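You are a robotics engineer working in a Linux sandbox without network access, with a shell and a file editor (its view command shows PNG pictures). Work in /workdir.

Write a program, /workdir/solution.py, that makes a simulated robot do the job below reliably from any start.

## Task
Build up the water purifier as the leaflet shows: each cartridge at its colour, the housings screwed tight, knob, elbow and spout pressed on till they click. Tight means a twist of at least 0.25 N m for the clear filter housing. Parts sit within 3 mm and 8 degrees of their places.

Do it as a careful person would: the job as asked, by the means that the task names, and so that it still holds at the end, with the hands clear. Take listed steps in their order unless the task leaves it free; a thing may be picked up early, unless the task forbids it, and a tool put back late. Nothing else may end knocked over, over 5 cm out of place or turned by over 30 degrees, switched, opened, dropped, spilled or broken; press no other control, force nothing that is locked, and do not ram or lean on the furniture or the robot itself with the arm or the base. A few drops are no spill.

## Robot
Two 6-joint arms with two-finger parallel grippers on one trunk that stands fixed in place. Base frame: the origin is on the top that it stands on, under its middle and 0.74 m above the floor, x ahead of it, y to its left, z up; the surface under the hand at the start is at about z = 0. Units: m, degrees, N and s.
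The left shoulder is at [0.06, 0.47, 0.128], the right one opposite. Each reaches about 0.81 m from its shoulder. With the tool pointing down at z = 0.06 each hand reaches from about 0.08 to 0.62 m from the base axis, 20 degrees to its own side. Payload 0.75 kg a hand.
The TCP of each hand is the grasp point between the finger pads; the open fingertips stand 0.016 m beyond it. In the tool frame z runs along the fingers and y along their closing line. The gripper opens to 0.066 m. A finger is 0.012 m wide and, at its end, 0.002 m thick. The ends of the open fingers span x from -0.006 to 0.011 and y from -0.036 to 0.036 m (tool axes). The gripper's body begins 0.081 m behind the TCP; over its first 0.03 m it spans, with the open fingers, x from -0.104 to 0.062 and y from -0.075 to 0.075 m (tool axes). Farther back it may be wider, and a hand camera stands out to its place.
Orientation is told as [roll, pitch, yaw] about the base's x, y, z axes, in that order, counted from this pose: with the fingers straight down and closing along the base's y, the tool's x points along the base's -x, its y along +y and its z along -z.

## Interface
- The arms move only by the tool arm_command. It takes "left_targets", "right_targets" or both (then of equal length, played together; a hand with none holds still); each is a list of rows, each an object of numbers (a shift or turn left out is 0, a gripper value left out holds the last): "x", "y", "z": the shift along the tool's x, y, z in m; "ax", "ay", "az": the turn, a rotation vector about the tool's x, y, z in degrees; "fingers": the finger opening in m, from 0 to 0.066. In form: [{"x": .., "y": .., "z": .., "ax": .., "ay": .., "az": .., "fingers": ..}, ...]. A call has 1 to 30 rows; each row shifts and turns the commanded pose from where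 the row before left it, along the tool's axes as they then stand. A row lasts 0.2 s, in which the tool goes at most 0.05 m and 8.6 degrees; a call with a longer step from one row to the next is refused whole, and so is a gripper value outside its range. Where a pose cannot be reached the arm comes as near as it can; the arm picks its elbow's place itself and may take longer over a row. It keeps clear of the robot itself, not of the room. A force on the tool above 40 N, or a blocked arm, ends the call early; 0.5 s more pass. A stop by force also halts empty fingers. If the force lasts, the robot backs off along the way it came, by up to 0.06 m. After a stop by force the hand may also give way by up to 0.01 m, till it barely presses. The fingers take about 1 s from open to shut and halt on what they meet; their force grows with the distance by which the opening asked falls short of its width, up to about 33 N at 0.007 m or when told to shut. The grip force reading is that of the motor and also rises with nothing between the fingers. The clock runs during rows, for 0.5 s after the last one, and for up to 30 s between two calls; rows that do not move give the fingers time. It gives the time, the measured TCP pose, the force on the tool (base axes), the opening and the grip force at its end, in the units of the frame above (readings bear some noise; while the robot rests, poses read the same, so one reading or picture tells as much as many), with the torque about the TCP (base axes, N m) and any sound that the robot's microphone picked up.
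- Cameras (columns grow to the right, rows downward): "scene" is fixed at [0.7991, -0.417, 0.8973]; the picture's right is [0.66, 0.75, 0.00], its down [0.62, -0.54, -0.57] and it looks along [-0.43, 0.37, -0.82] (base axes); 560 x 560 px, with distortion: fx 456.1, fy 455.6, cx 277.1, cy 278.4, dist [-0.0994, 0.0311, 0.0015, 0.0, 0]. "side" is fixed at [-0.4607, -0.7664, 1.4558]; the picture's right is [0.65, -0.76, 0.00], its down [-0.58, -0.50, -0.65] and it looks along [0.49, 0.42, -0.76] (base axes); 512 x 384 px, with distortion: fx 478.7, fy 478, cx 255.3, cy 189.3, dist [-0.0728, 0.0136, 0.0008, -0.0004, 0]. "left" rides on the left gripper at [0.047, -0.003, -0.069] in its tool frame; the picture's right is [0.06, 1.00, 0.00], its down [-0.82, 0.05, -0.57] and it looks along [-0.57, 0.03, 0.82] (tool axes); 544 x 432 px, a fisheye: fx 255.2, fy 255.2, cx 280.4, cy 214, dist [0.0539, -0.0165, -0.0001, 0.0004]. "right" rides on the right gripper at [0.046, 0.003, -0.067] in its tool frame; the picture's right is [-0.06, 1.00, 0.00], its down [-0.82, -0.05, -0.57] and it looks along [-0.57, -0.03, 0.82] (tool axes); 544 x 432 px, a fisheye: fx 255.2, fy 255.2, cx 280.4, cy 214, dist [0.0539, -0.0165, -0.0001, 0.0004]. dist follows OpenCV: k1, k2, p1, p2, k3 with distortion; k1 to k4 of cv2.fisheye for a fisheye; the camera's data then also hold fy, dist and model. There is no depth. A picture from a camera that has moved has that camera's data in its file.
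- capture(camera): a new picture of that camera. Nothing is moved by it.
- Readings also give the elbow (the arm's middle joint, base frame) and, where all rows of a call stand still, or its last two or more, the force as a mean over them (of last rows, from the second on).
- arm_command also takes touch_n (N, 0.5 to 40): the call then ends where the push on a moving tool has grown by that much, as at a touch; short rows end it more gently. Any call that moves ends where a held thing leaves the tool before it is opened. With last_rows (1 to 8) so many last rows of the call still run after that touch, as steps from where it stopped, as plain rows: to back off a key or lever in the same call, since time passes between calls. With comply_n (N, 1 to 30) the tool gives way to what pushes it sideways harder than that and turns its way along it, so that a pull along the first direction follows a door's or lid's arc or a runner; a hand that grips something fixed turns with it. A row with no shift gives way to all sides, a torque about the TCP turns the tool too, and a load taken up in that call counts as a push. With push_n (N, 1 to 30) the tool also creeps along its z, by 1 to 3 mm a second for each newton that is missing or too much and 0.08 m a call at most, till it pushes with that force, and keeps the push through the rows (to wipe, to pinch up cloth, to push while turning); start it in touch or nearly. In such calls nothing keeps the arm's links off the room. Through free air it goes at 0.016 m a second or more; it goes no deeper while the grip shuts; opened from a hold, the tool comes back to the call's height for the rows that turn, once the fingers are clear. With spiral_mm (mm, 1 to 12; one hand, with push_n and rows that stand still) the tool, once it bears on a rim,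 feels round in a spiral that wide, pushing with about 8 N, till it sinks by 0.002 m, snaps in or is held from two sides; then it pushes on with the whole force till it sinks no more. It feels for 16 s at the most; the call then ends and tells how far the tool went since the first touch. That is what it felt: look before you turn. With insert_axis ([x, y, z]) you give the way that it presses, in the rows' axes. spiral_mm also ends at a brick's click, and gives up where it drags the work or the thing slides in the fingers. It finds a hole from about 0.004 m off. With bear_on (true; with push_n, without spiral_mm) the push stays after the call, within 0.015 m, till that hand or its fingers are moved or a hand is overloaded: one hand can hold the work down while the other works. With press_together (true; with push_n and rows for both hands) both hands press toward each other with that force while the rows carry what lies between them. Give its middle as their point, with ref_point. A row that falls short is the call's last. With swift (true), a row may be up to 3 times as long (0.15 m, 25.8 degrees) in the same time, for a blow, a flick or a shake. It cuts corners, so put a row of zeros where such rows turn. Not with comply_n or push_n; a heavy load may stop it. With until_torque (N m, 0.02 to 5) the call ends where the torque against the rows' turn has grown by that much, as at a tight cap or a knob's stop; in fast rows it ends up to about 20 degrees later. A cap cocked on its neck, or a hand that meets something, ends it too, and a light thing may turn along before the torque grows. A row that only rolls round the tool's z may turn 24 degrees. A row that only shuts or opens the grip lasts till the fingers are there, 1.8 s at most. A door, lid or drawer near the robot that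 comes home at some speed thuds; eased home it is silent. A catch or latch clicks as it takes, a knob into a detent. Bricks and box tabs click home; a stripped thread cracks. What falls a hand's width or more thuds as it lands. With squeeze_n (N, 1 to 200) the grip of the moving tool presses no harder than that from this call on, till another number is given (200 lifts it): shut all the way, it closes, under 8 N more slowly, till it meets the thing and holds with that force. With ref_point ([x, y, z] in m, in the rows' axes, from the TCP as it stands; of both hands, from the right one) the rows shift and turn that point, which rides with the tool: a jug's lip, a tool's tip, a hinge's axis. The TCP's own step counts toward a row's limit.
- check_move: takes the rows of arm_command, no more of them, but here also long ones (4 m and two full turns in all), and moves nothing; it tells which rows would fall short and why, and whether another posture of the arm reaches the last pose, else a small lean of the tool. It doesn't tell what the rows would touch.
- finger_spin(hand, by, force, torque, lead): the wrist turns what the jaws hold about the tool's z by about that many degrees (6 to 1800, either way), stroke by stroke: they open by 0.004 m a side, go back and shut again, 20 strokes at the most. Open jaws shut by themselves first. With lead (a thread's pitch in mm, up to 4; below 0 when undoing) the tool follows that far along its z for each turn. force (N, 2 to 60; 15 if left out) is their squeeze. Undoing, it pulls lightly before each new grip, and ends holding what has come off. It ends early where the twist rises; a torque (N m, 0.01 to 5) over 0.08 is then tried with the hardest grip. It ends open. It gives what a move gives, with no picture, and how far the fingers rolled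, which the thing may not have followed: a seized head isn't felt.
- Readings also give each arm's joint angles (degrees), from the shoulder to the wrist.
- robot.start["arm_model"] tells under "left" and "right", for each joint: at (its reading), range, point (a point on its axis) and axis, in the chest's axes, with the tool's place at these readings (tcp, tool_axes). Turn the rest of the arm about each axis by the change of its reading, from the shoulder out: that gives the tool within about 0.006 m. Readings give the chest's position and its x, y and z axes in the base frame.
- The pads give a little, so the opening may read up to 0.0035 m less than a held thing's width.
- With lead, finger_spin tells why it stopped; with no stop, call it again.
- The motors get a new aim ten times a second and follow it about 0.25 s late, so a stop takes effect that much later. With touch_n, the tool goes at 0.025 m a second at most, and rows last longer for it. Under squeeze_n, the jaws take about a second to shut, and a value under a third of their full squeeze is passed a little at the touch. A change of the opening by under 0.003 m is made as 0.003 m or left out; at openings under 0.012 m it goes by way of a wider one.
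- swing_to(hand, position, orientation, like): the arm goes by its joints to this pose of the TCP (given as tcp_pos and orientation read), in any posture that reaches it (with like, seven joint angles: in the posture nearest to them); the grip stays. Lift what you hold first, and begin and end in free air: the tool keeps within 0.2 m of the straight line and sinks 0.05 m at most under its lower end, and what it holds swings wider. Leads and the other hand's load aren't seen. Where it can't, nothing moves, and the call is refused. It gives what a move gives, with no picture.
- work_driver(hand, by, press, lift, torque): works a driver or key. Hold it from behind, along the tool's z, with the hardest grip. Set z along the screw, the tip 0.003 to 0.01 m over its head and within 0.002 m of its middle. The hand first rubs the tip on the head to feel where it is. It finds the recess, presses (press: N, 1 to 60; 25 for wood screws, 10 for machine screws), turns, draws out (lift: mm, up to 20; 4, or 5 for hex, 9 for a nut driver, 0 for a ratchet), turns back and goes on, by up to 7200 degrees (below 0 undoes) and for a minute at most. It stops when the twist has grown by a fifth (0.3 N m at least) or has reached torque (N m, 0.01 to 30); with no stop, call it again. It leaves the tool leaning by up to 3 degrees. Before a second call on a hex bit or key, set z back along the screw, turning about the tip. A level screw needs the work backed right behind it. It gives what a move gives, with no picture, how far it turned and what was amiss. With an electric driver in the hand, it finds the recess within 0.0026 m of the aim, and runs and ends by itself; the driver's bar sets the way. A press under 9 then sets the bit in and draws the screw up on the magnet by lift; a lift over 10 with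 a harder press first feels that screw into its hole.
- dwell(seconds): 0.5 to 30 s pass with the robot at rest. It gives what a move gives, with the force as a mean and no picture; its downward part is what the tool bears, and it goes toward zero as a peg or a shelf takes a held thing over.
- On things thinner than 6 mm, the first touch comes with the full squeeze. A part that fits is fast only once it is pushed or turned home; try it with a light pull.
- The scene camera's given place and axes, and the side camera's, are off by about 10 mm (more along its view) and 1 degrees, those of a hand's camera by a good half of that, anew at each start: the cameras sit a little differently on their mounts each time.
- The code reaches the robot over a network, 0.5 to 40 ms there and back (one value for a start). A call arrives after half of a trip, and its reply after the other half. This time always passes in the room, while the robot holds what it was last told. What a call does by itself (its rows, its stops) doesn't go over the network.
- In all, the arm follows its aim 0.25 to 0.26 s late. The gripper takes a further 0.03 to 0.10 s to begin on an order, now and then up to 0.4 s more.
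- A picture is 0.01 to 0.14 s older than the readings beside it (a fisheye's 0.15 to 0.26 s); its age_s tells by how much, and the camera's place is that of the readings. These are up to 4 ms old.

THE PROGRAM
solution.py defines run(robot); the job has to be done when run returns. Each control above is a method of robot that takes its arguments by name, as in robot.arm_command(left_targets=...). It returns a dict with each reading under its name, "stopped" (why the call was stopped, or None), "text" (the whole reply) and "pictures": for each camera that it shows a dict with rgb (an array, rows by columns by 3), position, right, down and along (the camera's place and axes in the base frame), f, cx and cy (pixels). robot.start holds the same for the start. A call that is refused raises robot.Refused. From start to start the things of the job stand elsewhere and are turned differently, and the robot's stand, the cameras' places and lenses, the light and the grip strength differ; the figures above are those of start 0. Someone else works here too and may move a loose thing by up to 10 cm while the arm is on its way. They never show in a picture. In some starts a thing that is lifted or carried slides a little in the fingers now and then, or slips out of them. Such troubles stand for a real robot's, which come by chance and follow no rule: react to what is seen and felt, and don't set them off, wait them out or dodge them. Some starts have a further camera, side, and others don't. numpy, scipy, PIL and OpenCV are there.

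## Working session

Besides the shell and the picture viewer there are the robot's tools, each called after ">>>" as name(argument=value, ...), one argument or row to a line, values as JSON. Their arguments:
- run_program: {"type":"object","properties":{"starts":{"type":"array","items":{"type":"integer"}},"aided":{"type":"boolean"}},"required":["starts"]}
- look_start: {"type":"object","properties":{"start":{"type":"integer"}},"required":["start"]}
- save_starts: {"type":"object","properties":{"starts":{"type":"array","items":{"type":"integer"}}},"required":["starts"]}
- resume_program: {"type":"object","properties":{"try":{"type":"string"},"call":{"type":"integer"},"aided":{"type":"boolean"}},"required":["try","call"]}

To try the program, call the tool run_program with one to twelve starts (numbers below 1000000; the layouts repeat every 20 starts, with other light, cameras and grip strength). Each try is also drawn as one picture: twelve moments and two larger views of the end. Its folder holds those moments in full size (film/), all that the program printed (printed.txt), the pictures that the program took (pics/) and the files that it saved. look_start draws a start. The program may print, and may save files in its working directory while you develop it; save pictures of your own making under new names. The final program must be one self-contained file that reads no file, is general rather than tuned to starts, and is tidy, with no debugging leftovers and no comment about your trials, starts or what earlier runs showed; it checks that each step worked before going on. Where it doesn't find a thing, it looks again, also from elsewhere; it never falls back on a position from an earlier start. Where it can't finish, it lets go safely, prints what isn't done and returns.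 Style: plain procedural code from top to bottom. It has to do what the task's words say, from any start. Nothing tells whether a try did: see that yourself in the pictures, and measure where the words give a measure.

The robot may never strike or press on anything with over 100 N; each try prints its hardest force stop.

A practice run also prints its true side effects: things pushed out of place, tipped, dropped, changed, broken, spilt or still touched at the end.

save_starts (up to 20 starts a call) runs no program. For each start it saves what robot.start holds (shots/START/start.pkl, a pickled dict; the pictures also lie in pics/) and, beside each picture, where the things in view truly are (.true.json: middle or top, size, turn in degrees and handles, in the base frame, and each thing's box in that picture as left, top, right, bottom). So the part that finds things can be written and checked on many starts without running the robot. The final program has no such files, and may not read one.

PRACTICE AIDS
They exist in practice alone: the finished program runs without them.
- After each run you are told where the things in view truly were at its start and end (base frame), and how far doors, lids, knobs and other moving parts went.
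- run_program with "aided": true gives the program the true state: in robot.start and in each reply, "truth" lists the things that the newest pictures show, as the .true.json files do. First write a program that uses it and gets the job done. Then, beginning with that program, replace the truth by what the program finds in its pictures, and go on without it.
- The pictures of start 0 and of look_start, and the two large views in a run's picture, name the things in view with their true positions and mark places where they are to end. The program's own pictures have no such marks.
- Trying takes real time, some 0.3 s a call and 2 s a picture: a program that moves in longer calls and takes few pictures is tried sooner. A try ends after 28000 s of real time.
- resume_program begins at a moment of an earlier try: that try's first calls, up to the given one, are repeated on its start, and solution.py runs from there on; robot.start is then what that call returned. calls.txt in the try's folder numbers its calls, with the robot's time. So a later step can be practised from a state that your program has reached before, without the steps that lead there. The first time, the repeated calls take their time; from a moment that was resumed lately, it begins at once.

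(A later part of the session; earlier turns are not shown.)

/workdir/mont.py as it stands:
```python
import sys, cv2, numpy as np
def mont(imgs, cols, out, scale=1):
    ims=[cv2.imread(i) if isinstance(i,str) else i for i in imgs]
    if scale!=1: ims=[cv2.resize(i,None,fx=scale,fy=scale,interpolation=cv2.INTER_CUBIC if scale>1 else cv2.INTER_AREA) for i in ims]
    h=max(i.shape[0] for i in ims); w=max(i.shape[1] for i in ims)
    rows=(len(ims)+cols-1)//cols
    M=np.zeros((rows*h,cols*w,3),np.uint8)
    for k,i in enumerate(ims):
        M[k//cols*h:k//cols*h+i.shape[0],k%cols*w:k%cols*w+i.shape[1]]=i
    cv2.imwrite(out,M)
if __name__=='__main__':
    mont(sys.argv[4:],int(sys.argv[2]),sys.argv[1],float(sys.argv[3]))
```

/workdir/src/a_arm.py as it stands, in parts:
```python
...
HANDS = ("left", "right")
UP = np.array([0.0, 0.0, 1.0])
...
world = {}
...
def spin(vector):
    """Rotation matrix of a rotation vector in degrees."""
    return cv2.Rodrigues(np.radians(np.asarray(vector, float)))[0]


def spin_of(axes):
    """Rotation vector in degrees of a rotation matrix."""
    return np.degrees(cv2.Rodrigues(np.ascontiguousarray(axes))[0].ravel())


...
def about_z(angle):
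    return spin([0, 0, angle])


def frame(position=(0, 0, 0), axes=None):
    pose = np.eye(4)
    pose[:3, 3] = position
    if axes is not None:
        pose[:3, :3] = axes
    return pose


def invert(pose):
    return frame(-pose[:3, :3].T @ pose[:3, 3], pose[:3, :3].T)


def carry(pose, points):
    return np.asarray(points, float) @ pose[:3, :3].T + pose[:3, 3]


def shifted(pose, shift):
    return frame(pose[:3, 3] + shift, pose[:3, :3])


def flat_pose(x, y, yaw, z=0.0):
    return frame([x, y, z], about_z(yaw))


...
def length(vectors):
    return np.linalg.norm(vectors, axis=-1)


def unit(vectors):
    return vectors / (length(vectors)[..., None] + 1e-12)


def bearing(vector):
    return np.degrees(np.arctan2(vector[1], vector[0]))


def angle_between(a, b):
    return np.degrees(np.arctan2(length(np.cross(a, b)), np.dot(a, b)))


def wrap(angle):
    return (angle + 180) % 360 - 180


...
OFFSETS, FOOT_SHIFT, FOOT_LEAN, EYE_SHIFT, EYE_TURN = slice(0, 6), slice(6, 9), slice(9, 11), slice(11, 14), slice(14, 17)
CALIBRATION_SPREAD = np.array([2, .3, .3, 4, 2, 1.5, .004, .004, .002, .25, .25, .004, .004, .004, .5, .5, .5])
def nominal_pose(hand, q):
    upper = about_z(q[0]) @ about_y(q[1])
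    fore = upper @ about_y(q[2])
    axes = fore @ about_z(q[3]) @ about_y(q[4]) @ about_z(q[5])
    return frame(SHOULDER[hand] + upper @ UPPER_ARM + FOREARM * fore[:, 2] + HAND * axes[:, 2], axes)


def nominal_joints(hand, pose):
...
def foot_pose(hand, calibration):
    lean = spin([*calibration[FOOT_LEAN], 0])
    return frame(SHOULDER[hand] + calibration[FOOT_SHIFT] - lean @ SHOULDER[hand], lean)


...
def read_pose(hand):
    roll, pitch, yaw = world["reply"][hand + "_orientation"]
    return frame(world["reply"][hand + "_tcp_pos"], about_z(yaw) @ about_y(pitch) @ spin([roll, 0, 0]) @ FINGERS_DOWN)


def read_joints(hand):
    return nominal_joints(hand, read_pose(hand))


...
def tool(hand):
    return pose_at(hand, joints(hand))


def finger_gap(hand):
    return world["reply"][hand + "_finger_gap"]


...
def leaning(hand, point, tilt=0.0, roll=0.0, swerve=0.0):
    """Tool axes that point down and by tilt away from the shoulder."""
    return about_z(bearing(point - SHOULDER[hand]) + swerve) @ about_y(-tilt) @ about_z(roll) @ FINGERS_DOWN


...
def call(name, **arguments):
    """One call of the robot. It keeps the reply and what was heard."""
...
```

View /workdir/v/a.png

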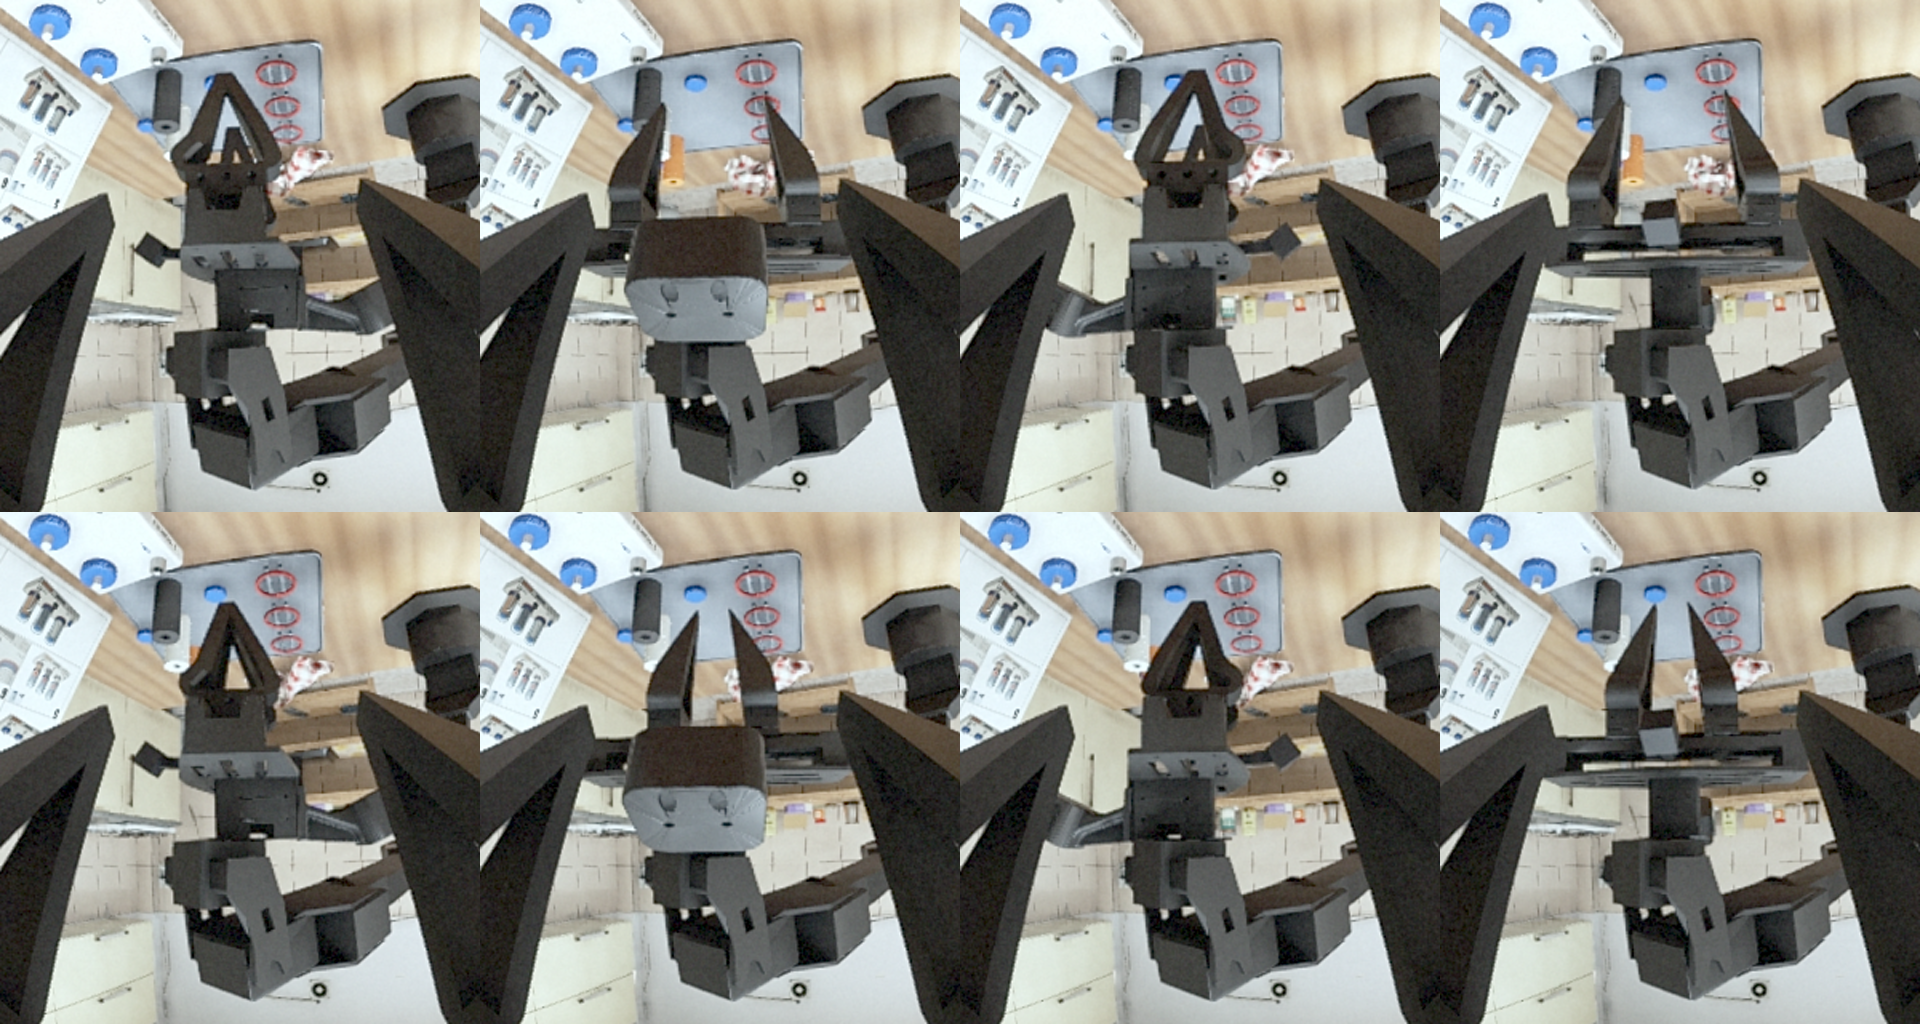

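```bash
cd /workdir; cat > src/b_shapes.py <<'E'


# ---------------------------------------------------------------- shapes
# Every thing is a list of cylinders (start, end, radius, tint) in its own frame, z up as it is fitted.

def upright(low, high, radius, tint, x=0.0, y=0.0):
    return (x, y, low), (x, y, high), radius, tint


def tube(points, radius, tint):
    return [(tuple(a), tuple(b), radius, tint) for a, b in zip(points, points[1:])]


def circle(radius, count, first=0, last=360):
    angles = np.radians(np.linspace(first, last, count))
    return radius * np.stack([np.cos(angles), np.sin(angles), 0 * angles], 1)


SLAB = np.array([0.135, 0.066, 0.030])     # half length, half width and height of the purifier's base
BOSSES = [(-0.088, 0.028), (0.0, 0.028), (0.088, 0.028)]
BOSS_TOP = 0.0435
INLET, STEM, OUTLET = (-0.11, -0.044), (0.0, -0.044), (0.11, -0.044)
PORT_TOP = 0.044

SHAPES = {
    "base": [upright(SLAB[2], BOSS_TOP, 0.0233, "blue", *at) for at in BOSSES]
    + [upright(BOSS_TOP, 0.058, 0.006, None, *at) for at in BOSSES],
}


def solids(shape, pose):
    """The cylinders of a shape at a pose, as arrays."""
    start, end = carry(pose, [c[0] for c in shape]), carry(pose, [c[1] for c in shape])
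    return {"start": start, "axis": unit(end - start), "length": length(end - start),
            "radius": np.array([c[2] for c in shape]), "tint": np.array([str(c[3]) for c in shape], object)}


def joined(groups):
    return {key: np.concatenate([group[key] for group in groups]) for key in groups[0]}


def ray_hits(origin, rays, group):
    """For each ray and cylinder the distance at which the ray enters it, or infinity."""
    away = origin - group["start"]
    height, slope = np.sum(away * group["axis"], 1), rays @ group["axis"].T
    a = np.maximum(1 - slope ** 2, 1e-9)
    b = rays @ away.T - height * slope
    square = b * b - a * (np.sum(away ** 2, 1) - height ** 2 - group["radius"] ** 2)
    root, slope = np.sqrt(np.maximum(square, 0)), np.where(np.abs(slope) < 1e-9, 1e-9, slope)
    first, second = -height / slope, (group["length"] - height) / slope
    enter = np.maximum((-b - root) / a, np.minimum(first, second))
    leave = np.minimum((-b + root) / a, np.maximum(first, second))
    return np.where((square > 0) & (enter < leave) & (leave > 0), enter, np.inf)
E
cat > src/c_eye.py <<'E'


# ---------------------------------------------------------------- the hand cameras

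def mount_of(hand, picture):
    """The camera's given place on the tool."""
    left, _, right = np.linalg.svd(np.stack([picture["right"], picture["down"], picture["along"]], 1))
    return invert(read_pose(hand)) @ frame(picture["position"], left @ right)


def true_mount(hand, calibration):
    mount = world["mount"][hand]
    return frame(mount[:3, 3] + calibration[EYE_SHIFT], spin(calibration[EYE_TURN]) @ mount[:3, :3])


def eye_pose(view, calibration=None):
    hand = view["hand"]
    calibration = world["calibration"][hand] if calibration is None else calibration
    return (foot_pose(hand, calibration) @ nominal_pose(hand, view["joints"] + calibration[OFFSETS])
            @ true_mount(hand, calibration))


def project(lens, eye, points):
    local = (points - eye[:3, 3]) @ eye[:3, :3]
    off_axis = np.hypot(local[..., 0], local[..., 1]) + 1e-12
    angle = np.minimum(np.arctan2(off_axis, local[..., 2]), 1.7)
    scale = angle * np.polyval([*lens["dist"][::-1], 1], angle ** 2) / off_axis
    return np.stack([lens["f"] * scale * local[..., 0] + lens["cx"], lens["fy"] * scale * local[..., 1] + lens["cy"]], -1)


def sample(image, pixels):
    """The image's values at pixels given as rows by columns by 2."""
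    pixels = pixels.astype(np.float32)
    return cv2.remap(image, pixels[..., 0], pixels[..., 1], cv2.INTER_LINEAR, borderMode=cv2.BORDER_CONSTANT)


def open_field(hand, lens, gap):
    """Where the picture shows the room, and neither the fingers nor the dark corners."""
    field = np.zeros(lens["rgb"].shape[:2], np.uint8)
    cv2.circle(field, (int(lens["cx"]), int(lens["cy"])), int(1.07 * lens["f"]), 1, -1)
    field[:3], field[-45:], field[:, :3], field[:, -3:] = 0, 0, 0, 0
    return field.astype(np.float32)


def view_of(hand, picture):
    return {"hand": hand, "joints": read_joints(hand), "lens": picture, "maps": {},
            "field": open_field(hand, picture, finger_gap(hand))}


def look(hand):
    call("dwell", seconds=0.5)
    return view_of(hand, world["robot"].capture(camera=hand)["pictures"][hand])


def contrast_map(view, tint):
    """A picture that is brighter on things of this tint than around them."""
    if tint not in view["maps"]:
        red, green, blue = np.moveaxis(view["lens"]["rgb"].astype(np.float32), 2, 0)
        view["maps"][tint] = np.ascontiguousarray({"blue": blue - red, "slab": blue, "green": green}[tint])
    return view["maps"][tint]


# ---------------------------------------------------------------- fitting outlines

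def cylinder_outline(eye, start, axis, size, radius):
    """Points on a cylinder's outline as seen from the eye, with the outline's direction and the way out."""
    height = np.dot(eye - start, axis)
    toward = eye - start - height * axis
    edge = np.arccos(min(1.0, radius / (length(toward) + 1e-9)))
    first = unit(toward)
    second = np.cross(axis, first)
    rows = []
    if edge > 0.3:
        count = int(size / 0.006 + 0.7)
        for side in (-edge, edge):
            out = np.cos(side) * first + np.sin(side) * second
            rows += [(start + (k + 0.5) / count * size * axis + radius * out, axis, out) for k in range(count)]
    if radius > 0.0046:
        count = int(12 + radius / 0.001)
        angles = ((np.arange(count) + 0.5) / count - 0.5) * 2 * np.pi
        outs = np.outer(np.cos(angles), first) + np.outer(np.sin(angles), second)
        for level, sign, faces_eye in ((0, -1, height < 0), (size, 1, height > size)):
            shown = outs[(np.abs(angles) > edge) == faces_eye]
            rows += zip(start + level * axis + radius * shown, np.cross(axis, shown), shown + sign * axis)
    return rows


def slab_outline(eye, pose):
    """The top edges of the base that stand against the table."""
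    rows = []
    for side, sign in itertools.product((0, 1), (-1, 1)):
        out, along = sign * pose[:3, side], pose[:3, 1 - side]
        middle = pose[:3, 3] + SLAB[side] * out + (SLAB[2] - 0.001) * pose[:3, 2]
        if np.dot(eye - middle, out) < 0:
            rows += [(middle + step * along, along, out + pose[:3, 2])
                     for step in np.arange(0.012 - SLAB[1 - side], SLAB[1 - side] - 0.011, 0.012)]
    return rows


def outline(view, kind, pose, others=None):
    """The visible outline of a thing: points, pixels, outward normals in the picture and tints."""
    eye, lens, own = eye_pose(view), view["lens"], solids(SHAPES[kind], pose)
    rows, tints = [], []
    for start, axis, size, radius, tint in zip(*own.values()):
        found = cylinder_outline(eye[:3, 3], start, axis, size, radius) if tint != "None" else []
        rows, tints = rows + found, tints + [tint] * len(found)
    if kind == "base":
        found = slab_outline(eye[:3, 3], pose)
        rows, tints = rows + found, tints + ["slab"] * len(found)
    (points, along, out), tints = np.moveaxis(np.array(rows), 1, 0), np.array(tints, object)
    sight = points - eye[:3, 3]
    across = unit(np.cross(along, sight))
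    across *= np.sign(np.sum(across * out, 1))[:, None]
    scene = own if others is None else joined([own, others])
    hits = ray_hits(eye[:3, 3], unit(sight + 0.0012 * across), scene)
    hidden = hits.min(1) < length(sight) - 0.002
    merged = np.isfinite(hits.min(1)) & (scene["tint"][hits.argmin(1)] == tints)
    pixels = project(lens, eye, points)
    way = unit(project(lens, eye, points + 1e-4 * along) - pixels)
    normals = np.stack([way[:, 1], -way[:, 0]], 1)
    normals *= np.sign(np.sum(normals * (project(lens, eye, points + 1e-4 * across) - pixels), 1))[:, None]
    keep = ~hidden & ~merged & (sample(view["field"], pixels[None])[0] > 0.99)
    return points[keep], pixels[keep], normals[keep], tints[keep]


def find_edges(view, pixels, normals, tints, reach):
    """How far along each normal the thing's edge lies, and whether there is a clear one."""
    steps = np.arange(-reach - 1, reach + 1.01, 0.5)
    offsets, clear = np.zeros(len(pixels)), np.zeros(len(pixels), bool)
    for tint in set(tints):
        chosen = tints == tint
        profile = sample(contrast_map(view, tint), pixels[chosen, None] + steps[:, None] * normals[chosen, None])
        drop = profile[:, :-4] - profile[:, 4:]
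        best = np.clip(np.argmax(drop * (1 - 0.4 * (steps[2:-2] / reach) ** 2), 1), 1, drop.shape[1] - 2)
        before, peak, after = (drop[np.arange(len(best)), best + k] for k in (-1, 0, 1))
        offsets[chosen] = steps[2 + best] + 0.5 * np.clip(0.5 * (before - after) / np.minimum(before - 2 * peak + after, -1e-6), -1, 1)
        clear[chosen] = (peak > 16) & (peak >= before) & (peak >= after)
    if len(pixels):
        beyond = sample(contrast_map(view, "green"), (pixels + (offsets + 3)[:, None] * normals)[None])[0]
        clear &= beyond > 35
    return offsets, clear


def nudged(pose, change, pivot):
    """The pose after a small shift (m) and turn (degrees) about the pivot."""
    turn = spin(change[3:6])
    return frame(pivot + change[:3] + turn @ (pose[:3, 3] - pivot), turn @ pose[:3, :3])


def fit(kind, pose, views, spread, reaches=(8, 5, 3, 2, 2), others=None, axes=np.eye(3)):
    """Moves a thing's outline onto the edges in the views. The spread, along and about the axes, holds it back.

    Gives the pose, the share of the outline that lies on edges, the number of such points and the fit's information."""
    both = np.kron(np.eye(2), axes)
    prior = np.zeros((8, 8))
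    prior[:6, :6], prior[6:, 6:] = both @ np.diag(np.asarray(spread, float) ** -2) @ both.T, np.eye(2) / 0.5 ** 2
    middle = np.mean([c[:2] for c in SHAPES[kind]], (0, 1))
    total = np.zeros(8)
    for reach in reaches:
        pivot, rows, offsets, shown = carry(pose, middle), [np.zeros((0, 8))], [np.zeros(0)], 0
        for view in views:
            points, pixels, normals, tints = outline(view, kind, pose, others) if in_sight(view, pivot) else ([],) * 4
            if len(points):
                offset, clear = find_edges(view, pixels, normals, tints, reach)
                moved = project(view["lens"], eye_pose(view), points[:, None] + 1e-5 * np.eye(3))
                pull = np.sum((moved - pixels[:, None]) * normals[:, None], 2) / 1e-5
                row = np.column_stack([pull, np.radians(np.cross(points - pivot, pull)), tints != "slab", tints == "slab"])
                rows, offsets, shown = rows + [row[clear]], offsets + [offset[clear]], shown + len(points)
        rows, offsets, change = np.concatenate(rows), np.concatenate(offsets), np.zeros(8)
        for scale in (reach / 2, reach / 3, reach / 4, reach / 4):
            weighed = rows.T / (1 + ((offsets - rows @ change) / scale) ** 2) / (2 * scale) ** 2
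            change = np.linalg.solve(weighed @ rows + prior, weighed @ offsets - prior @ total)
        pose = nudged(pose, change, pivot)
        total[:6] += change[:6]
    support = int(np.sum(np.abs(offsets - rows @ change) < 1.1))
    information = np.linalg.inv(np.linalg.inv(weighed @ rows + prior)[:6, :6])
    return {"pose": pose, "share": support / max(shown, 1), "support": support, "information": information, "pivot": pivot}


def in_sight(view, point):
    eye = eye_pose(view)
    return angle_between(point - eye[:3, 3], eye[:3, 2]) < 72


def slid_into_place(view, kind, pose, reach):
    """The pose after the shift across the picture that lays the outline best on edges."""
    points, pixels, normals, tints = outline(view, kind, pose)
    if len(points) < 10:
        return pose
    steps = np.arange(-reach, reach + 1, 2.0)
    shifts, score = np.stack(np.meshgrid(steps, steps), -1).reshape(-1, 1, 2), 0
    for tint in set(tints):
        smooth, chosen = cv2.GaussianBlur(contrast_map(view, tint), (0, 0), 2), tints == tint
        inside, outside = (sample(smooth, pixels[chosen] + shifts + side * normals[chosen]) for side in (-3, 3))
        score = score + np.clip(inside - outside, 0, 100).sum(1)
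    eye, middle = eye_pose(view), points.mean(0)
    moved = project(view["lens"], eye, middle + 1e-3 * np.eye(3)) - project(view["lens"], eye, middle)
    return shifted(pose, 1e-3 * np.linalg.pinv(moved.T) @ shifts[np.argmax(score), 0])


# ---------------------------------------------------------------- calibrating the arms on the base

def sight_base(view):
    """Notes how the base stands to the camera in this view, if it shows clearly."""
    guess = slid_into_place(view, "base", world["stands"][-1], 44)
    found = fit("base", guess, [view], [0.03, 0.03, 0.03, 10, 10, 10], (12, 10, 8, 5, 3, 2, 2))
    if found["share"] > 0.7 and found["support"] > 70:
        to_eye = invert(eye_pose(view))
        both = np.kron(np.eye(2), to_eye[:3, :3])
        covariance = both @ np.linalg.inv(found["information"]) @ both.T + np.diag([1e-4] * 3 + [0.04] * 3) ** 2
        world["sightings"].append({"view": {key: view[key] for key in ("hand", "joints")}, "stand": len(world["stands"]) - 1,
                                   "pose": to_eye @ found["pose"], "pivot": carry(invert(found["pose"]), found["pivot"]),
                                   "weight": np.linalg.cholesky(np.linalg.inv(covariance)).T})
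    return found


def calibrate():
    """Finds both arms' calibration, and where the base stood, from all sightings."""
    size = len(CALIBRATION_SPREAD)

    def unpack(x):
        return ({hand: x[k * size:(k + 1) * size] * CALIBRATION_SPREAD for k, hand in enumerate(HANDS)},
                [flat_pose(*stand) for stand in x[2 * size:].reshape(-1, 3) * [0.01, 0.01, 1]])

    def misfit(x):
        calibration, stands = unpack(x)
        rows = [x[:2 * size]]
        for seen in world["sightings"]:
            pose = invert(eye_pose(seen["view"], calibration[seen["view"]["hand"]])) @ stands[seen["stand"]]
            rows.append(seen["weight"] @ np.concatenate([carry(pose, seen["pivot"]) - carry(seen["pose"], seen["pivot"]),
                                                         spin_of(pose[:3, :3] @ seen["pose"][:3, :3].T)]))
        return np.concatenate(rows)

    x = np.concatenate([world["calibration"][hand] / CALIBRATION_SPREAD for hand in HANDS]
                       + [[100 * stand[0, 3], 100 * stand[1, 3], bearing(stand[:, 0])] for stand in world["stands"]])
    x = least_squares(misfit, x, max_nfev=8).x
    solution = least_squares(misfit, x, loss="cauchy", f_scale=3, max_nfev=8)
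    old, (world["calibration"], world["stands"]) = world["calibration"], unpack(solution.x)
    for hand in world["aim"]:
        world["aim"][hand] = world["aim"][hand] + (world["calibration"][hand] - old[hand])[OFFSETS]
    return solution
E
cat > off.py <<'E'
import pickle,sys,time,glob,numpy as np,cv2
np.set_printoptions(suppress=True,linewidth=200,precision=3)
from mont import mont
exec(''.join(open(f).read() for f in sorted(glob.glob('src/[a-z]_*.py'))))
LAY=pickle.load(open('layouts.pkl','rb'))
def load(run):
    S=pickle.load(open(run+'/shots.pkl','rb')); V=[]
    world.update(calibration={h:np.zeros(17) for h in HANDS},aim={},mount={},sightings=[],heard=[],things=[])
    for s in S:
        h=s['hand']; p=dict(s['pic']); p['rgb']=cv2.imdecode(p['rgb'],1); world['reply']=s['reply']
        if h not in world['mount']: world['mount'][h]=mount_of(h,p)
        v=view_of(h,p); v.update(tag=s['tag'],truth=s['truth'],reply=s['reply']); V.append(v)
    return V
def big(v,s=2,g=1): return cv2.resize(((v['lens']['rgb'][...,::-1]/255.)**g*255).astype(np.uint8),None,fx=s,fy=s,interpolation=cv2.INTER_CUBIC)
def dots(img,uv,s,col=(0,255,0),r=1):
    for u,v in np.asarray(uv).reshape(-1,2):
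        if abs(u)<3000 and abs(v)<3000: cv2.circle(img,(int(round((u+.5)*s-.5)),int(round((v+.5)*s-.5))),r,col,-1)
def crop(v,pt,half=60,s=4,marks=(),g=1):
    img=big(v,s,g)
    for k,m in enumerate(marks): dots(img,m,s,[(0,255,0),(0,0,255),(0,255,255)][k%3])
    u,w=project(v['lens'],eye_pose(v),np.array(pt,float))*s
    return cv2.getRectSubPix(img,(2*half*s,2*half*s),(float(int(u)),float(int(w))))
E
cat > t8.py <<'E'
from off import *
CAL={}
for run in sorted(glob.glob('runs/02[01]_start*')):
    V=load(run); n=int(run.split('start')[1]); b=LAY[n%20][0]; assert 'base' in b['name']
    world['stands']=[flat_pose(*b['centre'][:2],b['yaw'])]; t=time.process_time(); sh=[]
    for v in V:
        if v['tag']=='cal':
            f=sight_base(v); sh.append(f"{f['share']:.2f}")
    t1=time.process_time()-t; s=calibrate(); st=world['stands'][0]
    r=s.fun[34:].reshape(-1,6)
    print(n,len(world['sightings']),min(sh),'rms',np.sqrt((r**2).mean()).round(2),'max',np.abs(r).max().round(1),'base err',((st[:2,3]-b['centre'][:2])*1000).round(1),round(wrap(bearing(st[:,0])-b['yaw']),1),round(t1,1),round(time.process_time()-t-t1,1))
    if n in(43,55):
      for h in HANDS: print('   ',(world['calibration'][h]*np.r_[[1]*6,[1e3]*3,1,1,[1e3]*3,1,1,1]).round(1))
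    C=np.linalg.inv(s.jac.T@s.jac); E=[]
    for p in([.3,-.4,.03],[.5,-.45,.03],[.3,-.05,.05]):
        p=np.array(p); q=nominal_joints('right',frame(p,leaning('right',p,10))); qv=nominal_joints('right',frame(p+[0,0,.08],leaning('right',p,10)))
        def g(x):
            c=x[17:34]*CALIBRATION_SPREAD; T=foot_pose('right',c)@nominal_pose('right',q+c[OFFSETS]); e=eye_pose(dict(hand='right',joints=qv),c)
            return np.r_[(invert(e)@T)[:3,3]*1e3,T[2,3]*1e3,np.degrees(T[:2,2])]
        J=np.array([(g(s.x+1e-4*d)-g(s.x))/1e-4 for d in np.eye(len(s.x))]).T; E.append(np.sqrt(np.diag(J@C@J.T)).round(2))
    if n in(43,55): print('   sd',*E)
    CAL[n]=(world['calibration'],world['stands'])
pickle.dump(CAL,open('cal.pkl','wb'))
E
python3 t8.py
```

```text
43 7 0.53 rms 0.44 max 1.7 base err [6.7 0.5] 0.3 0.7 0.3
    [  0.1  -0.2  -0.    1.4  -0.6   0.6   0.2  -2.4  -0.7  -0.   -0.    5.6  -2.5 -11.    0.3   0.2   0.1]
    [  0.5   0.1   0.   -1.3  -2.1  -0.6  -0.2   2.4   0.5  -0.1  -0.    6.8  -1.6 -10.    0.1  -0.5  -0. ]
   sd [1.33 1.28 1.69 1.49 0.35 0.24] [1.26 1.27 1.61 1.95 0.37 0.27] [1.25 1.25 1.6  1.51 0.28 0.31]
40 1 0.48 rms 0.43 max 0.9 base err [  5.5 -10.1] -1.0 0.6 0.1
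45 1 0.45 rms 0.08 max 0.1 base err [-11.9 -13.7] -4.8 0.6 0.1
46 1 0.49 rms 0.05 max 0.1 base err [ 12. -13.] -5.2 0.6 0.1
47 2 0.50 rms 0.27 max 0.7 base err [6.1 2.7] -2.2 0.6 0.1
48 1 0.41 rms 0.2 max 0.3 base err [ 0.4 -1.1] -1.6 0.6 0.1/workdir/t8.py:11: RuntimeWarning: Mean of empty slice.
  print(n,len(world['sightings']),min(sh),'rms',np.sqrt((r**2).mean()).round(2),'max',np.abs(r).max().round(1),'base err',((st[:2,3]-b['centre'][:2])*1000).round(1),round(wrap(bearing(st[:,0])-b['yaw']),1),round(t1,1),round(time.process_time()-t-t1,1))
numpy/_core/_methods.py:144: RuntimeWarning: invalid value encountered in scalar divide
  ret = ret.dtype.type(ret / rcount)
Traceback (most recent call last):
  File "/workdir/t8.py", line 11, in <module>
    print(n,len(world['sightings']),min(sh),'rms',np.sqrt((r**2).mean()).round(2),'max',np.abs(r).max().round(1),'base err',((st[:2,3]-b['centre'][:2])*1000).round(1),round(wrap(bearing(st[:,0])-b['yaw']),1),round(t1,1),round(time.process_time()-t-t1,1))
                                                                                        ~~~~~~~~~~~~~^^
ValueError: zero-size array to reduction operation maximum which has no identity
```

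```bash
cd /workdir; cat > t9.py <<'E'
from off import *
V=load('runs/021_start45'); b=LAY[5][0]; world['stands']=[flat_pose(*b['centre'][:2],b['yaw'])]; ims=[]
for v in [v for v in V if v['tag']=='cal'][1::6]:
    f=sight_base(v); P,uv,n,t=outline(v,'base',f['pose']); o,c=find_edges(v,uv,n,t,3)
    print(f['share'],f['support'],[(k,(t==k).sum(),c[t==k].sum(),np.median(o[t==k]).round(2),o[t==k].std().round(2)) for k in set(t)])
    ims.append(crop(v,f['pivot'],110,3,[uv,(uv+o[:,None]*n)[c]]))
mont(ims,2,'v/a.png')
E
python3 t9.py
```

```text
0.6368715083798883 114 [('slab', np.int64(62), np.int64(50), np.float64(-0.31), np.float64(0.58)), ('blue', np.int64(117), np.int64(78), np.float64(-0.45), np.float64(0.74))]
0.6153846153846154 104 [('slab', np.int64(52), np.int64(45), np.float64(-0.34), np.float64(0.17)), ('blue', np.int64(117), np.int64(81), np.float64(-0.44), np.float64(0.79))]
0.4967741935483871 77 [('slab', np.int64(38), np.int64(36), np.float64(-0.46), np.float64(0.36)), ('blue', np.int64(117), np.int64(70), np.float64(-0.82), np.float64(0.61))]
0.6871508379888268 123 [('slab', np.int64(62), np.int64(57), np.float64(-0.34), np.float64(0.14)), ('blue', np.int64(117), np.int64(95), np.float64(-0.31), np.float64(0.51))]
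```

View /workdir/v/a.png

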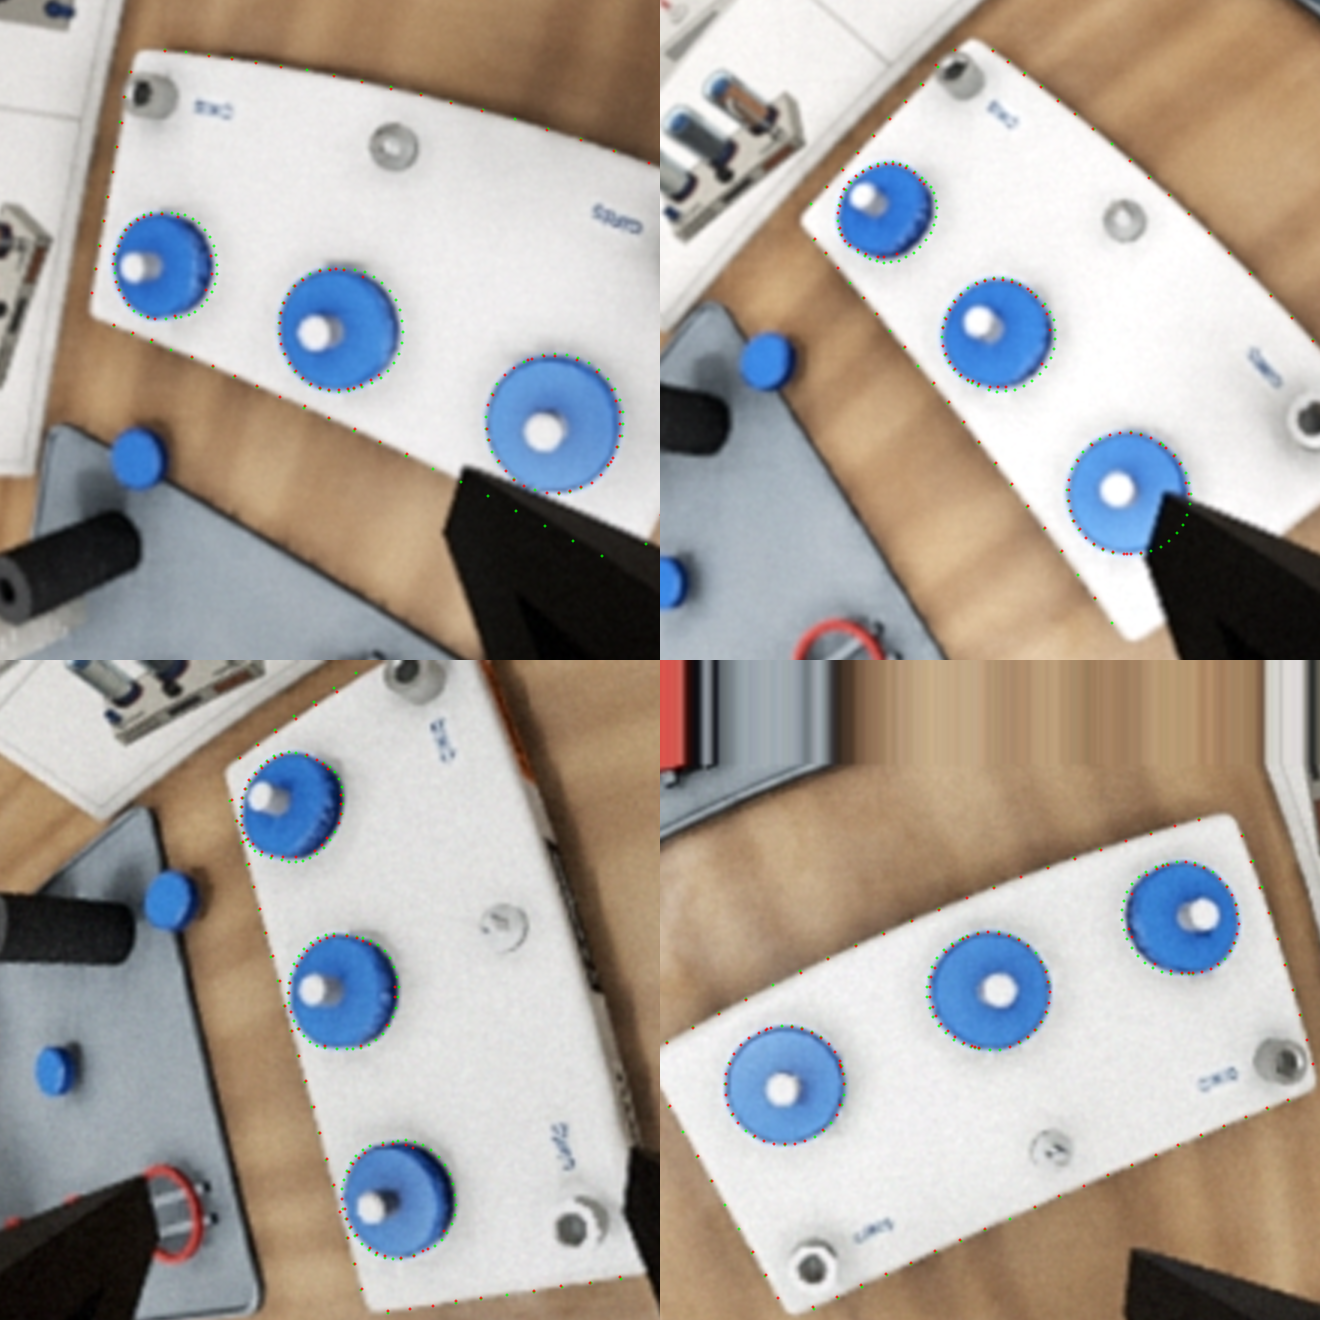

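```bash
cd /workdir; python3 - <<'E'
s=open('src/c_eye.py').read()
s=s.replace('"blue": blue - red,','"blue": 0.55 * blue - red,')
s=s.replace("""        best = np.clip(np.argmax(drop * (1 - 0.4 * (steps[2:-2] / reach) ** 2), 1), 1, drop.shape[1] - 2)
        before, peak, after = (drop[np.arange(len(best)), best + k] for k in (-1, 0, 1))
        offsets[chosen] = steps[2 + best] + 0.5 * np.clip(0.5 * (before - after) / np.minimum(before - 2 * peak + after, -1e-6), -1, 1)
        clear[chosen] = (peak > 16) & (peak >= before) & (peak >= after)
""","""        peaks = drop[:, 1:-1] * (drop[:, 1:-1] >= drop[:, :-2]) * (drop[:, 1:-1] >= drop[:, 2:])
        best, line = np.argmax(peaks * (1 - 0.4 * (steps[3:-3] / reach) ** 2), 1), np.arange(len(drop))
        before, peak, after = (drop[line, best + k] for k in range(3))
        offsets[chosen] = steps[3 + best] + np.clip((before - after) / np.minimum(before - 2 * peak + after, -1e-6), -2, 2) / 4
        clear[chosen] = peaks[line, best] > 16
""").replace("np.arange(-reach - 1, reach + 1.01, 0.5)","np.arange(-reach - 1.5, reach + 1.51, 0.5)")
open('src/c_eye.py','w').write(s)
E
python3 t8.py
```

```text
43 20 0.90 rms 0.73 max 2.1 base err [5.7 2.1] 0.0 0.7 1.1
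    [ -0.   -0.4   0.    1.5  -0.5   0.7   0.1  -0.8  -3.8  -0.1  -0.1   4.9  -2.6 -11.3   0.3   0.3   0.1]
    [ 0.5  0.6  0.1 -0.8 -2.7 -0.2 -0.1  0.8  1.3  0.  -0.4  7.2 -1.3 -9.9 -0.  -0.8 -0. ]
   sd [0.28 0.37 0.56 0.97 0.16 0.17] [0.27 0.36 0.53 1.55 0.16 0.19] [0.27 0.36 0.53 0.47 0.15 0.15]
40 20 0.89 rms 0.69 max 1.8 base err [3.7 1.5] 0.3 0.7 1.0
45 20 0.88 rms 0.75 max 2.0 base err [ 2.3 -0.9] 0.0 0.7 1.1
46 20 0.94 rms 0.78 max 2.0 base err [1.8 0.3] 0.0 0.6 1.0
47 20 0.94 rms 0.73 max 2.2 base err [ 1.8 -1.4] 0.2 0.6 0.8
48 20 0.96 rms 0.98 max 4.5 base err [-2.5  0.3] 0.2 0.6 1.1
49 20 0.77 rms 0.95 max 3.3 base err [5.7 4.6] 0.2 0.6 0.8
51 20 0.83 rms 1.04 max 4.4 base err [-4.2  0.8] -0.7 0.6 1.2
54 20 0.93 rms 0.88 max 2.7 base err [ 4.3 -1.6] -0.8 0.6 1.1
55 20 0.91 rms 0.89 max 2.4 base err [-4.  -1.7] -0.3 0.6 0.9
    [ 2.6 -0.1 -0.2 -7.2  1.8  1.4  0.6  2.8 -0.5 -0.3  0.1  4.7  0.3 -9.   0.  -0.2  0.1]
    [ 0.3  0.   0.  -0.7  0.7 -0.3 -0.6 -2.8 -2.   0.3  0.   1.6  3.4 -1.4 -0.1 -0.3 -0.1]
   sd [0.24 0.29 0.35 0.94 0.11 0.16] [0.23 0.29 0.33 1.27 0.11 0.18] [0.23 0.29 0.33 0.35 0.1  0.14]
56 20 0.86 rms 0.91 max 2.3 base err [8.6 2.7] -0.0 0.7 0.9
58 20 0.89 rms 0.9 max 3.5 base err [-1.2 -3.1] -0.3 0.6 0.8
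59 20 0.95 rms 0.69 max 2.1 base err [-4.4 -0.4] -0.0 0.7 0.9
```

```bash
cd /workdir; cat >> off.py <<'E'
def calibrated(run):
    V=load(run); n=int(run.split('start')[1]); world['calibration'],world['stands']=pickle.load(open('cal.pkl','rb'))[n]; return V
def plane(v,pose,xr,yr,res,g=1,grid=10):
    xs,ys=np.arange(*xr,res),np.arange(*yr,res); G=np.stack(np.meshgrid(xs,ys),-1); P=carry(pose,np.concatenate([G,0*G[...,:1]],-1)*1e-3)
    uv=project(v['lens'],eye_pose(v),P).astype(np.float32); im=cv2.remap(((v['lens']['rgb'][...,::-1]/255.)**g*255).astype(np.uint8),uv[...,0],uv[...,1],cv2.INTER_CUBIC)
    if grid:
        for x in range(int(np.ceil(xr[0]/grid))*grid,xr[1],grid):
            for y in range(int(np.ceil(yr[0]/grid))*grid,yr[1],grid):
                cv2.circle(im,(int((x-xr[0])/res),int((y-yr[0])/res)),2 if x==0 or y==0 else 1,(0,0,255) if x==0 or y==0 else (0,255,255) if x%(5*grid)==0 or y%(5*grid)==0 else (0,255,0),-1)
    return im
def cols(a,b): return np.column_stack([a,b,np.cross(a,b)]).astype(float)
def oldload(run):
    V=[]
    for tag,h,d,last in pickle.load(open(run+'/log.pkl','rb')):
        if h not in HANDS: continue
        p=d['pictures'][h]; world['reply']=last
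        if h not in world['mount']: world['mount'][h]=mount_of(h,p)
        v=view_of(h,p); v.update(tag=tag,truth=d['truth'],reply=last); V.append(v)
    return V
def cal3():
    world.update(calibration={h:np.zeros(17) for h in HANDS},aim={},mount={},sightings=[],heard=[],things=[]); b=LAY[3][0]
    world['stands']=[flat_pose(*b['centre'][:2],b['yaw'])]
    for v in oldload('runs/005_start3'): sight_base(v)
    calibrate()
E
cat > t9.py <<'E'
from off import *
V=calibrated('runs/021_start40'); G=[v for v in V if v['tag']=='gripper']; ims=[]
for k,(a,off) in enumerate([([1,0,0],[0,.033,0]),([0,1,0],[-.0,0,0]),([1,0,0],[0,.0,0]),([0,1,0],[.02,0,0])]):
    v=G[k]; world['reply']=v['reply']; T=tool('left'); e=carry(invert(T),eye_pose(v)[:3,3]); print(e)
    off=np.array(off); off[1]*=np.sign(e[1])
    ims.append(plane(v,T@frame(off,cols(a,[0,0,1])),(-120,120),(-220,30),.5,.5))
mont(ims,4,'v/a.png')
E
python3 t9.py
```

```text
[-0.016  0.235 -0.134]
[-0.234 -0.015 -0.134]
[ 0.014 -0.234 -0.134]
[ 0.234  0.013 -0.134]
```

View /workdir/v/a.png

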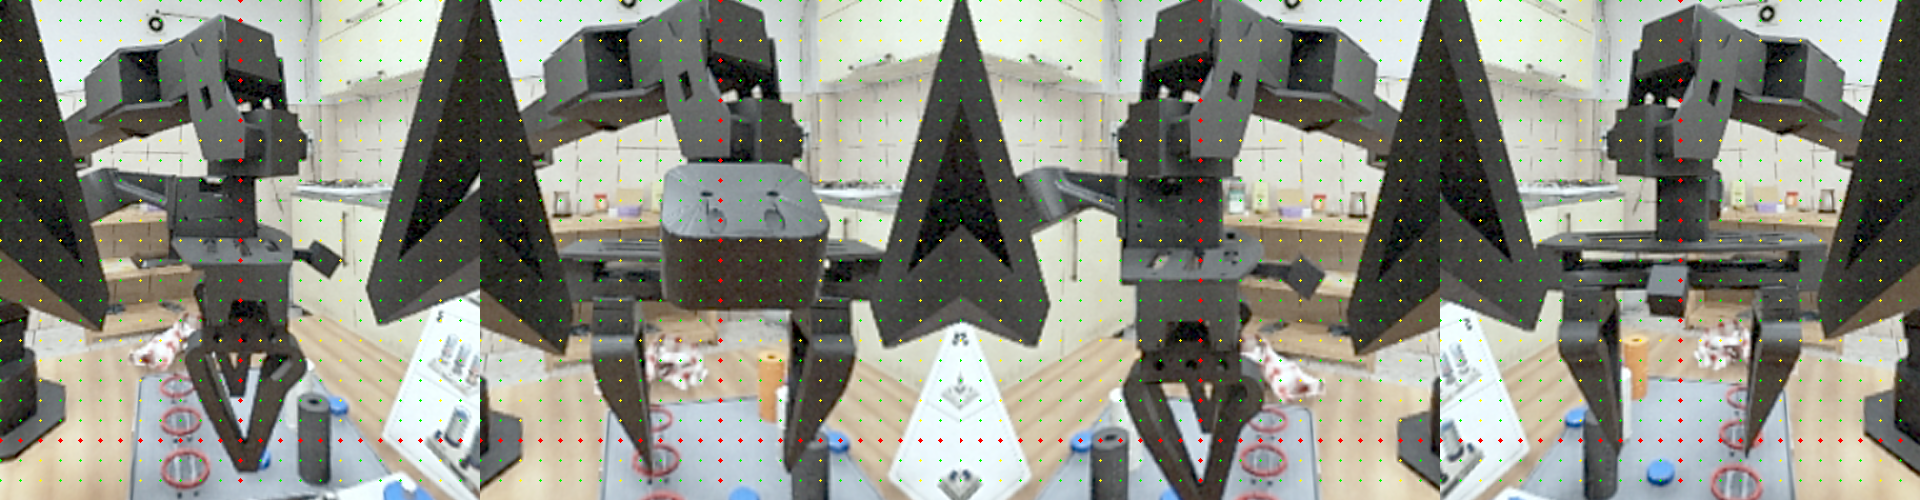

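```bash
cd /workdir; cat > t9.py <<'E'
from off import *
V=calibrated('runs/021_start40'); G=[v for v in V if v['tag']=='gripper']; ims=[]
for k,(a,off) in [(4,([1,0,0],[0,.012,0])),(6,([1,0,0],[0,.012,0])),(5,([0,1,0],[-.008,0,0])),(7,([0,1,0],[.012,0,0]))]:
    v=G[k]; world['reply']=v['reply']; T=tool('left'); e=carry(invert(T),eye_pose(v)[:3,3]); print(finger_gap('left'))
    off=np.array(off); off[1]*=np.sign(e[1])
    ims.append(plane(v,T@frame(off,cols(a,[0,0,1])),(-42,42),(-70,22),.18,.5,5))
mont(ims,4,'v/a.png')
E
python3 t9.py
```

```text
0.0199
0.0199
0.0199
0.0199
```

View /workdir/v/a.png

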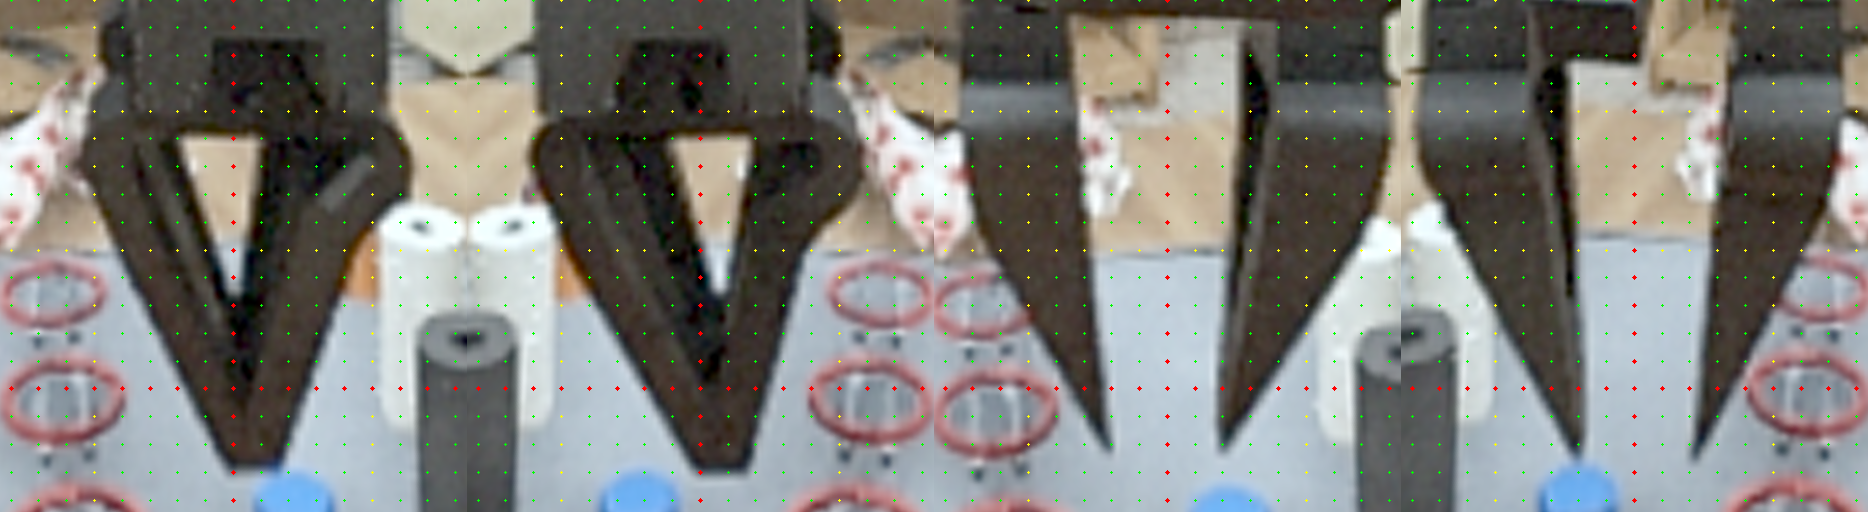

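```bash
cd /workdir; cat > t9.py <<'E'
from off import *
cal3(); V=oldload('runs/019_start3'); print([v['tag'] for v in V]); ims=[]
def side(v,p,xr,zr,res,along=None,g=.8,grid=5):
    e=eye_pose(v)[:3,3]; a=unit(np.cross(UP,(e-p)*[1,1,0])) if along is None else np.array(along,float)
    return plane(v,frame(p,cols(a,[0,0,-1])),xr,(-zr[1],-zr[0]),res,g,grid)
def tr(v,n): return [t for t in v['truth'] if n in t['name']][0]
B=flat_pose(.230,-.010,2)
P=[v for v in V if v['tag']=='port']
for k,at in((1,INLET),(3,STEM),(5,OUTLET)):
    ims.append(side(P[k],carry(B,[*at,0]),(-25,25),(-5,65),.16))
for k,at in((0,INLET),):
    ims.append(plane(P[k],B@frame([*at,.044]),(-25,25),(-35,35),.16,.8,5))
E=[v for v in V if v['tag']=='elbow']; t=tr(E[1],'elbow'); print(t,tr(E[2],'elbow'))
c=np.array(t['centre'])*[1,1,0]; ims.append(side(E[1],c-about_z(t['yaw'])@[0,-.012,0],(-40,30),(-5,65),.16))
mont(ims,5,'v/a.png'); ims=[]
S=[v for v in V if v['tag']=='spout']; t=tr(S[1],'spout'); print(t); d=about_z(t['yaw'])@[0,-1,0]; c=np.array(t['centre'])*[1,1,0]
for k in(1,2): ims.append(side(S[k],c,(-45,45),(-5,150),.22,d))
t=tr(S[2],'elbow'); print(t); c=np.array(t['centre'])
for k in(1,2): ims.append(plane(S[k],flat_pose(*c[:2],t['yaw'],.013),(-40,40),(-40,40),.2,.8,5))
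mont(ims,4,'v/b.png')
E
python3 t9.py
```

```text
['port', 'port', 'port', 'port', 'port', 'port', 'shut', 'held', 'over', 'down', 'done', 'elbow', 'elbow', 'elbow', 'shut', 'held', 'over', 'down', 'done', 'spout', 'spout', 'spout', 'holder']
{'name': 'blue inlet elbow', 'centre': [0.372, -0.356, 0.021], 'size': [0.018, 0.042, 0.036], 'yaw': -129.0, 'tilt': 12, 'foot_top_z': [-0.001, 0.043]} {'name': 'blue inlet elbow', 'centre': [0.373, -0.355, 0.021], 'size': [0.018, 0.042, 0.036], 'yaw': -129.0, 'tilt': 12, 'foot_top_z': [-0.001, 0.044]}
{'name': 'swan neck spout', 'centre': [0.379, -0.287, 0.076], 'size': [0.018, 0.063, 0.13], 'yaw': -61.0, 'tilt': 3, 'foot_top_z': [0.01, 0.143]}
{'name': 'blue inlet elbow', 'centre': [0.414, -0.439, 0.012], 'size': [0.018, 0.042, 0.036], 'yaw': -142.0, 'tilt': 90, 'foot_top_z': [0.001, 0.023]}
```

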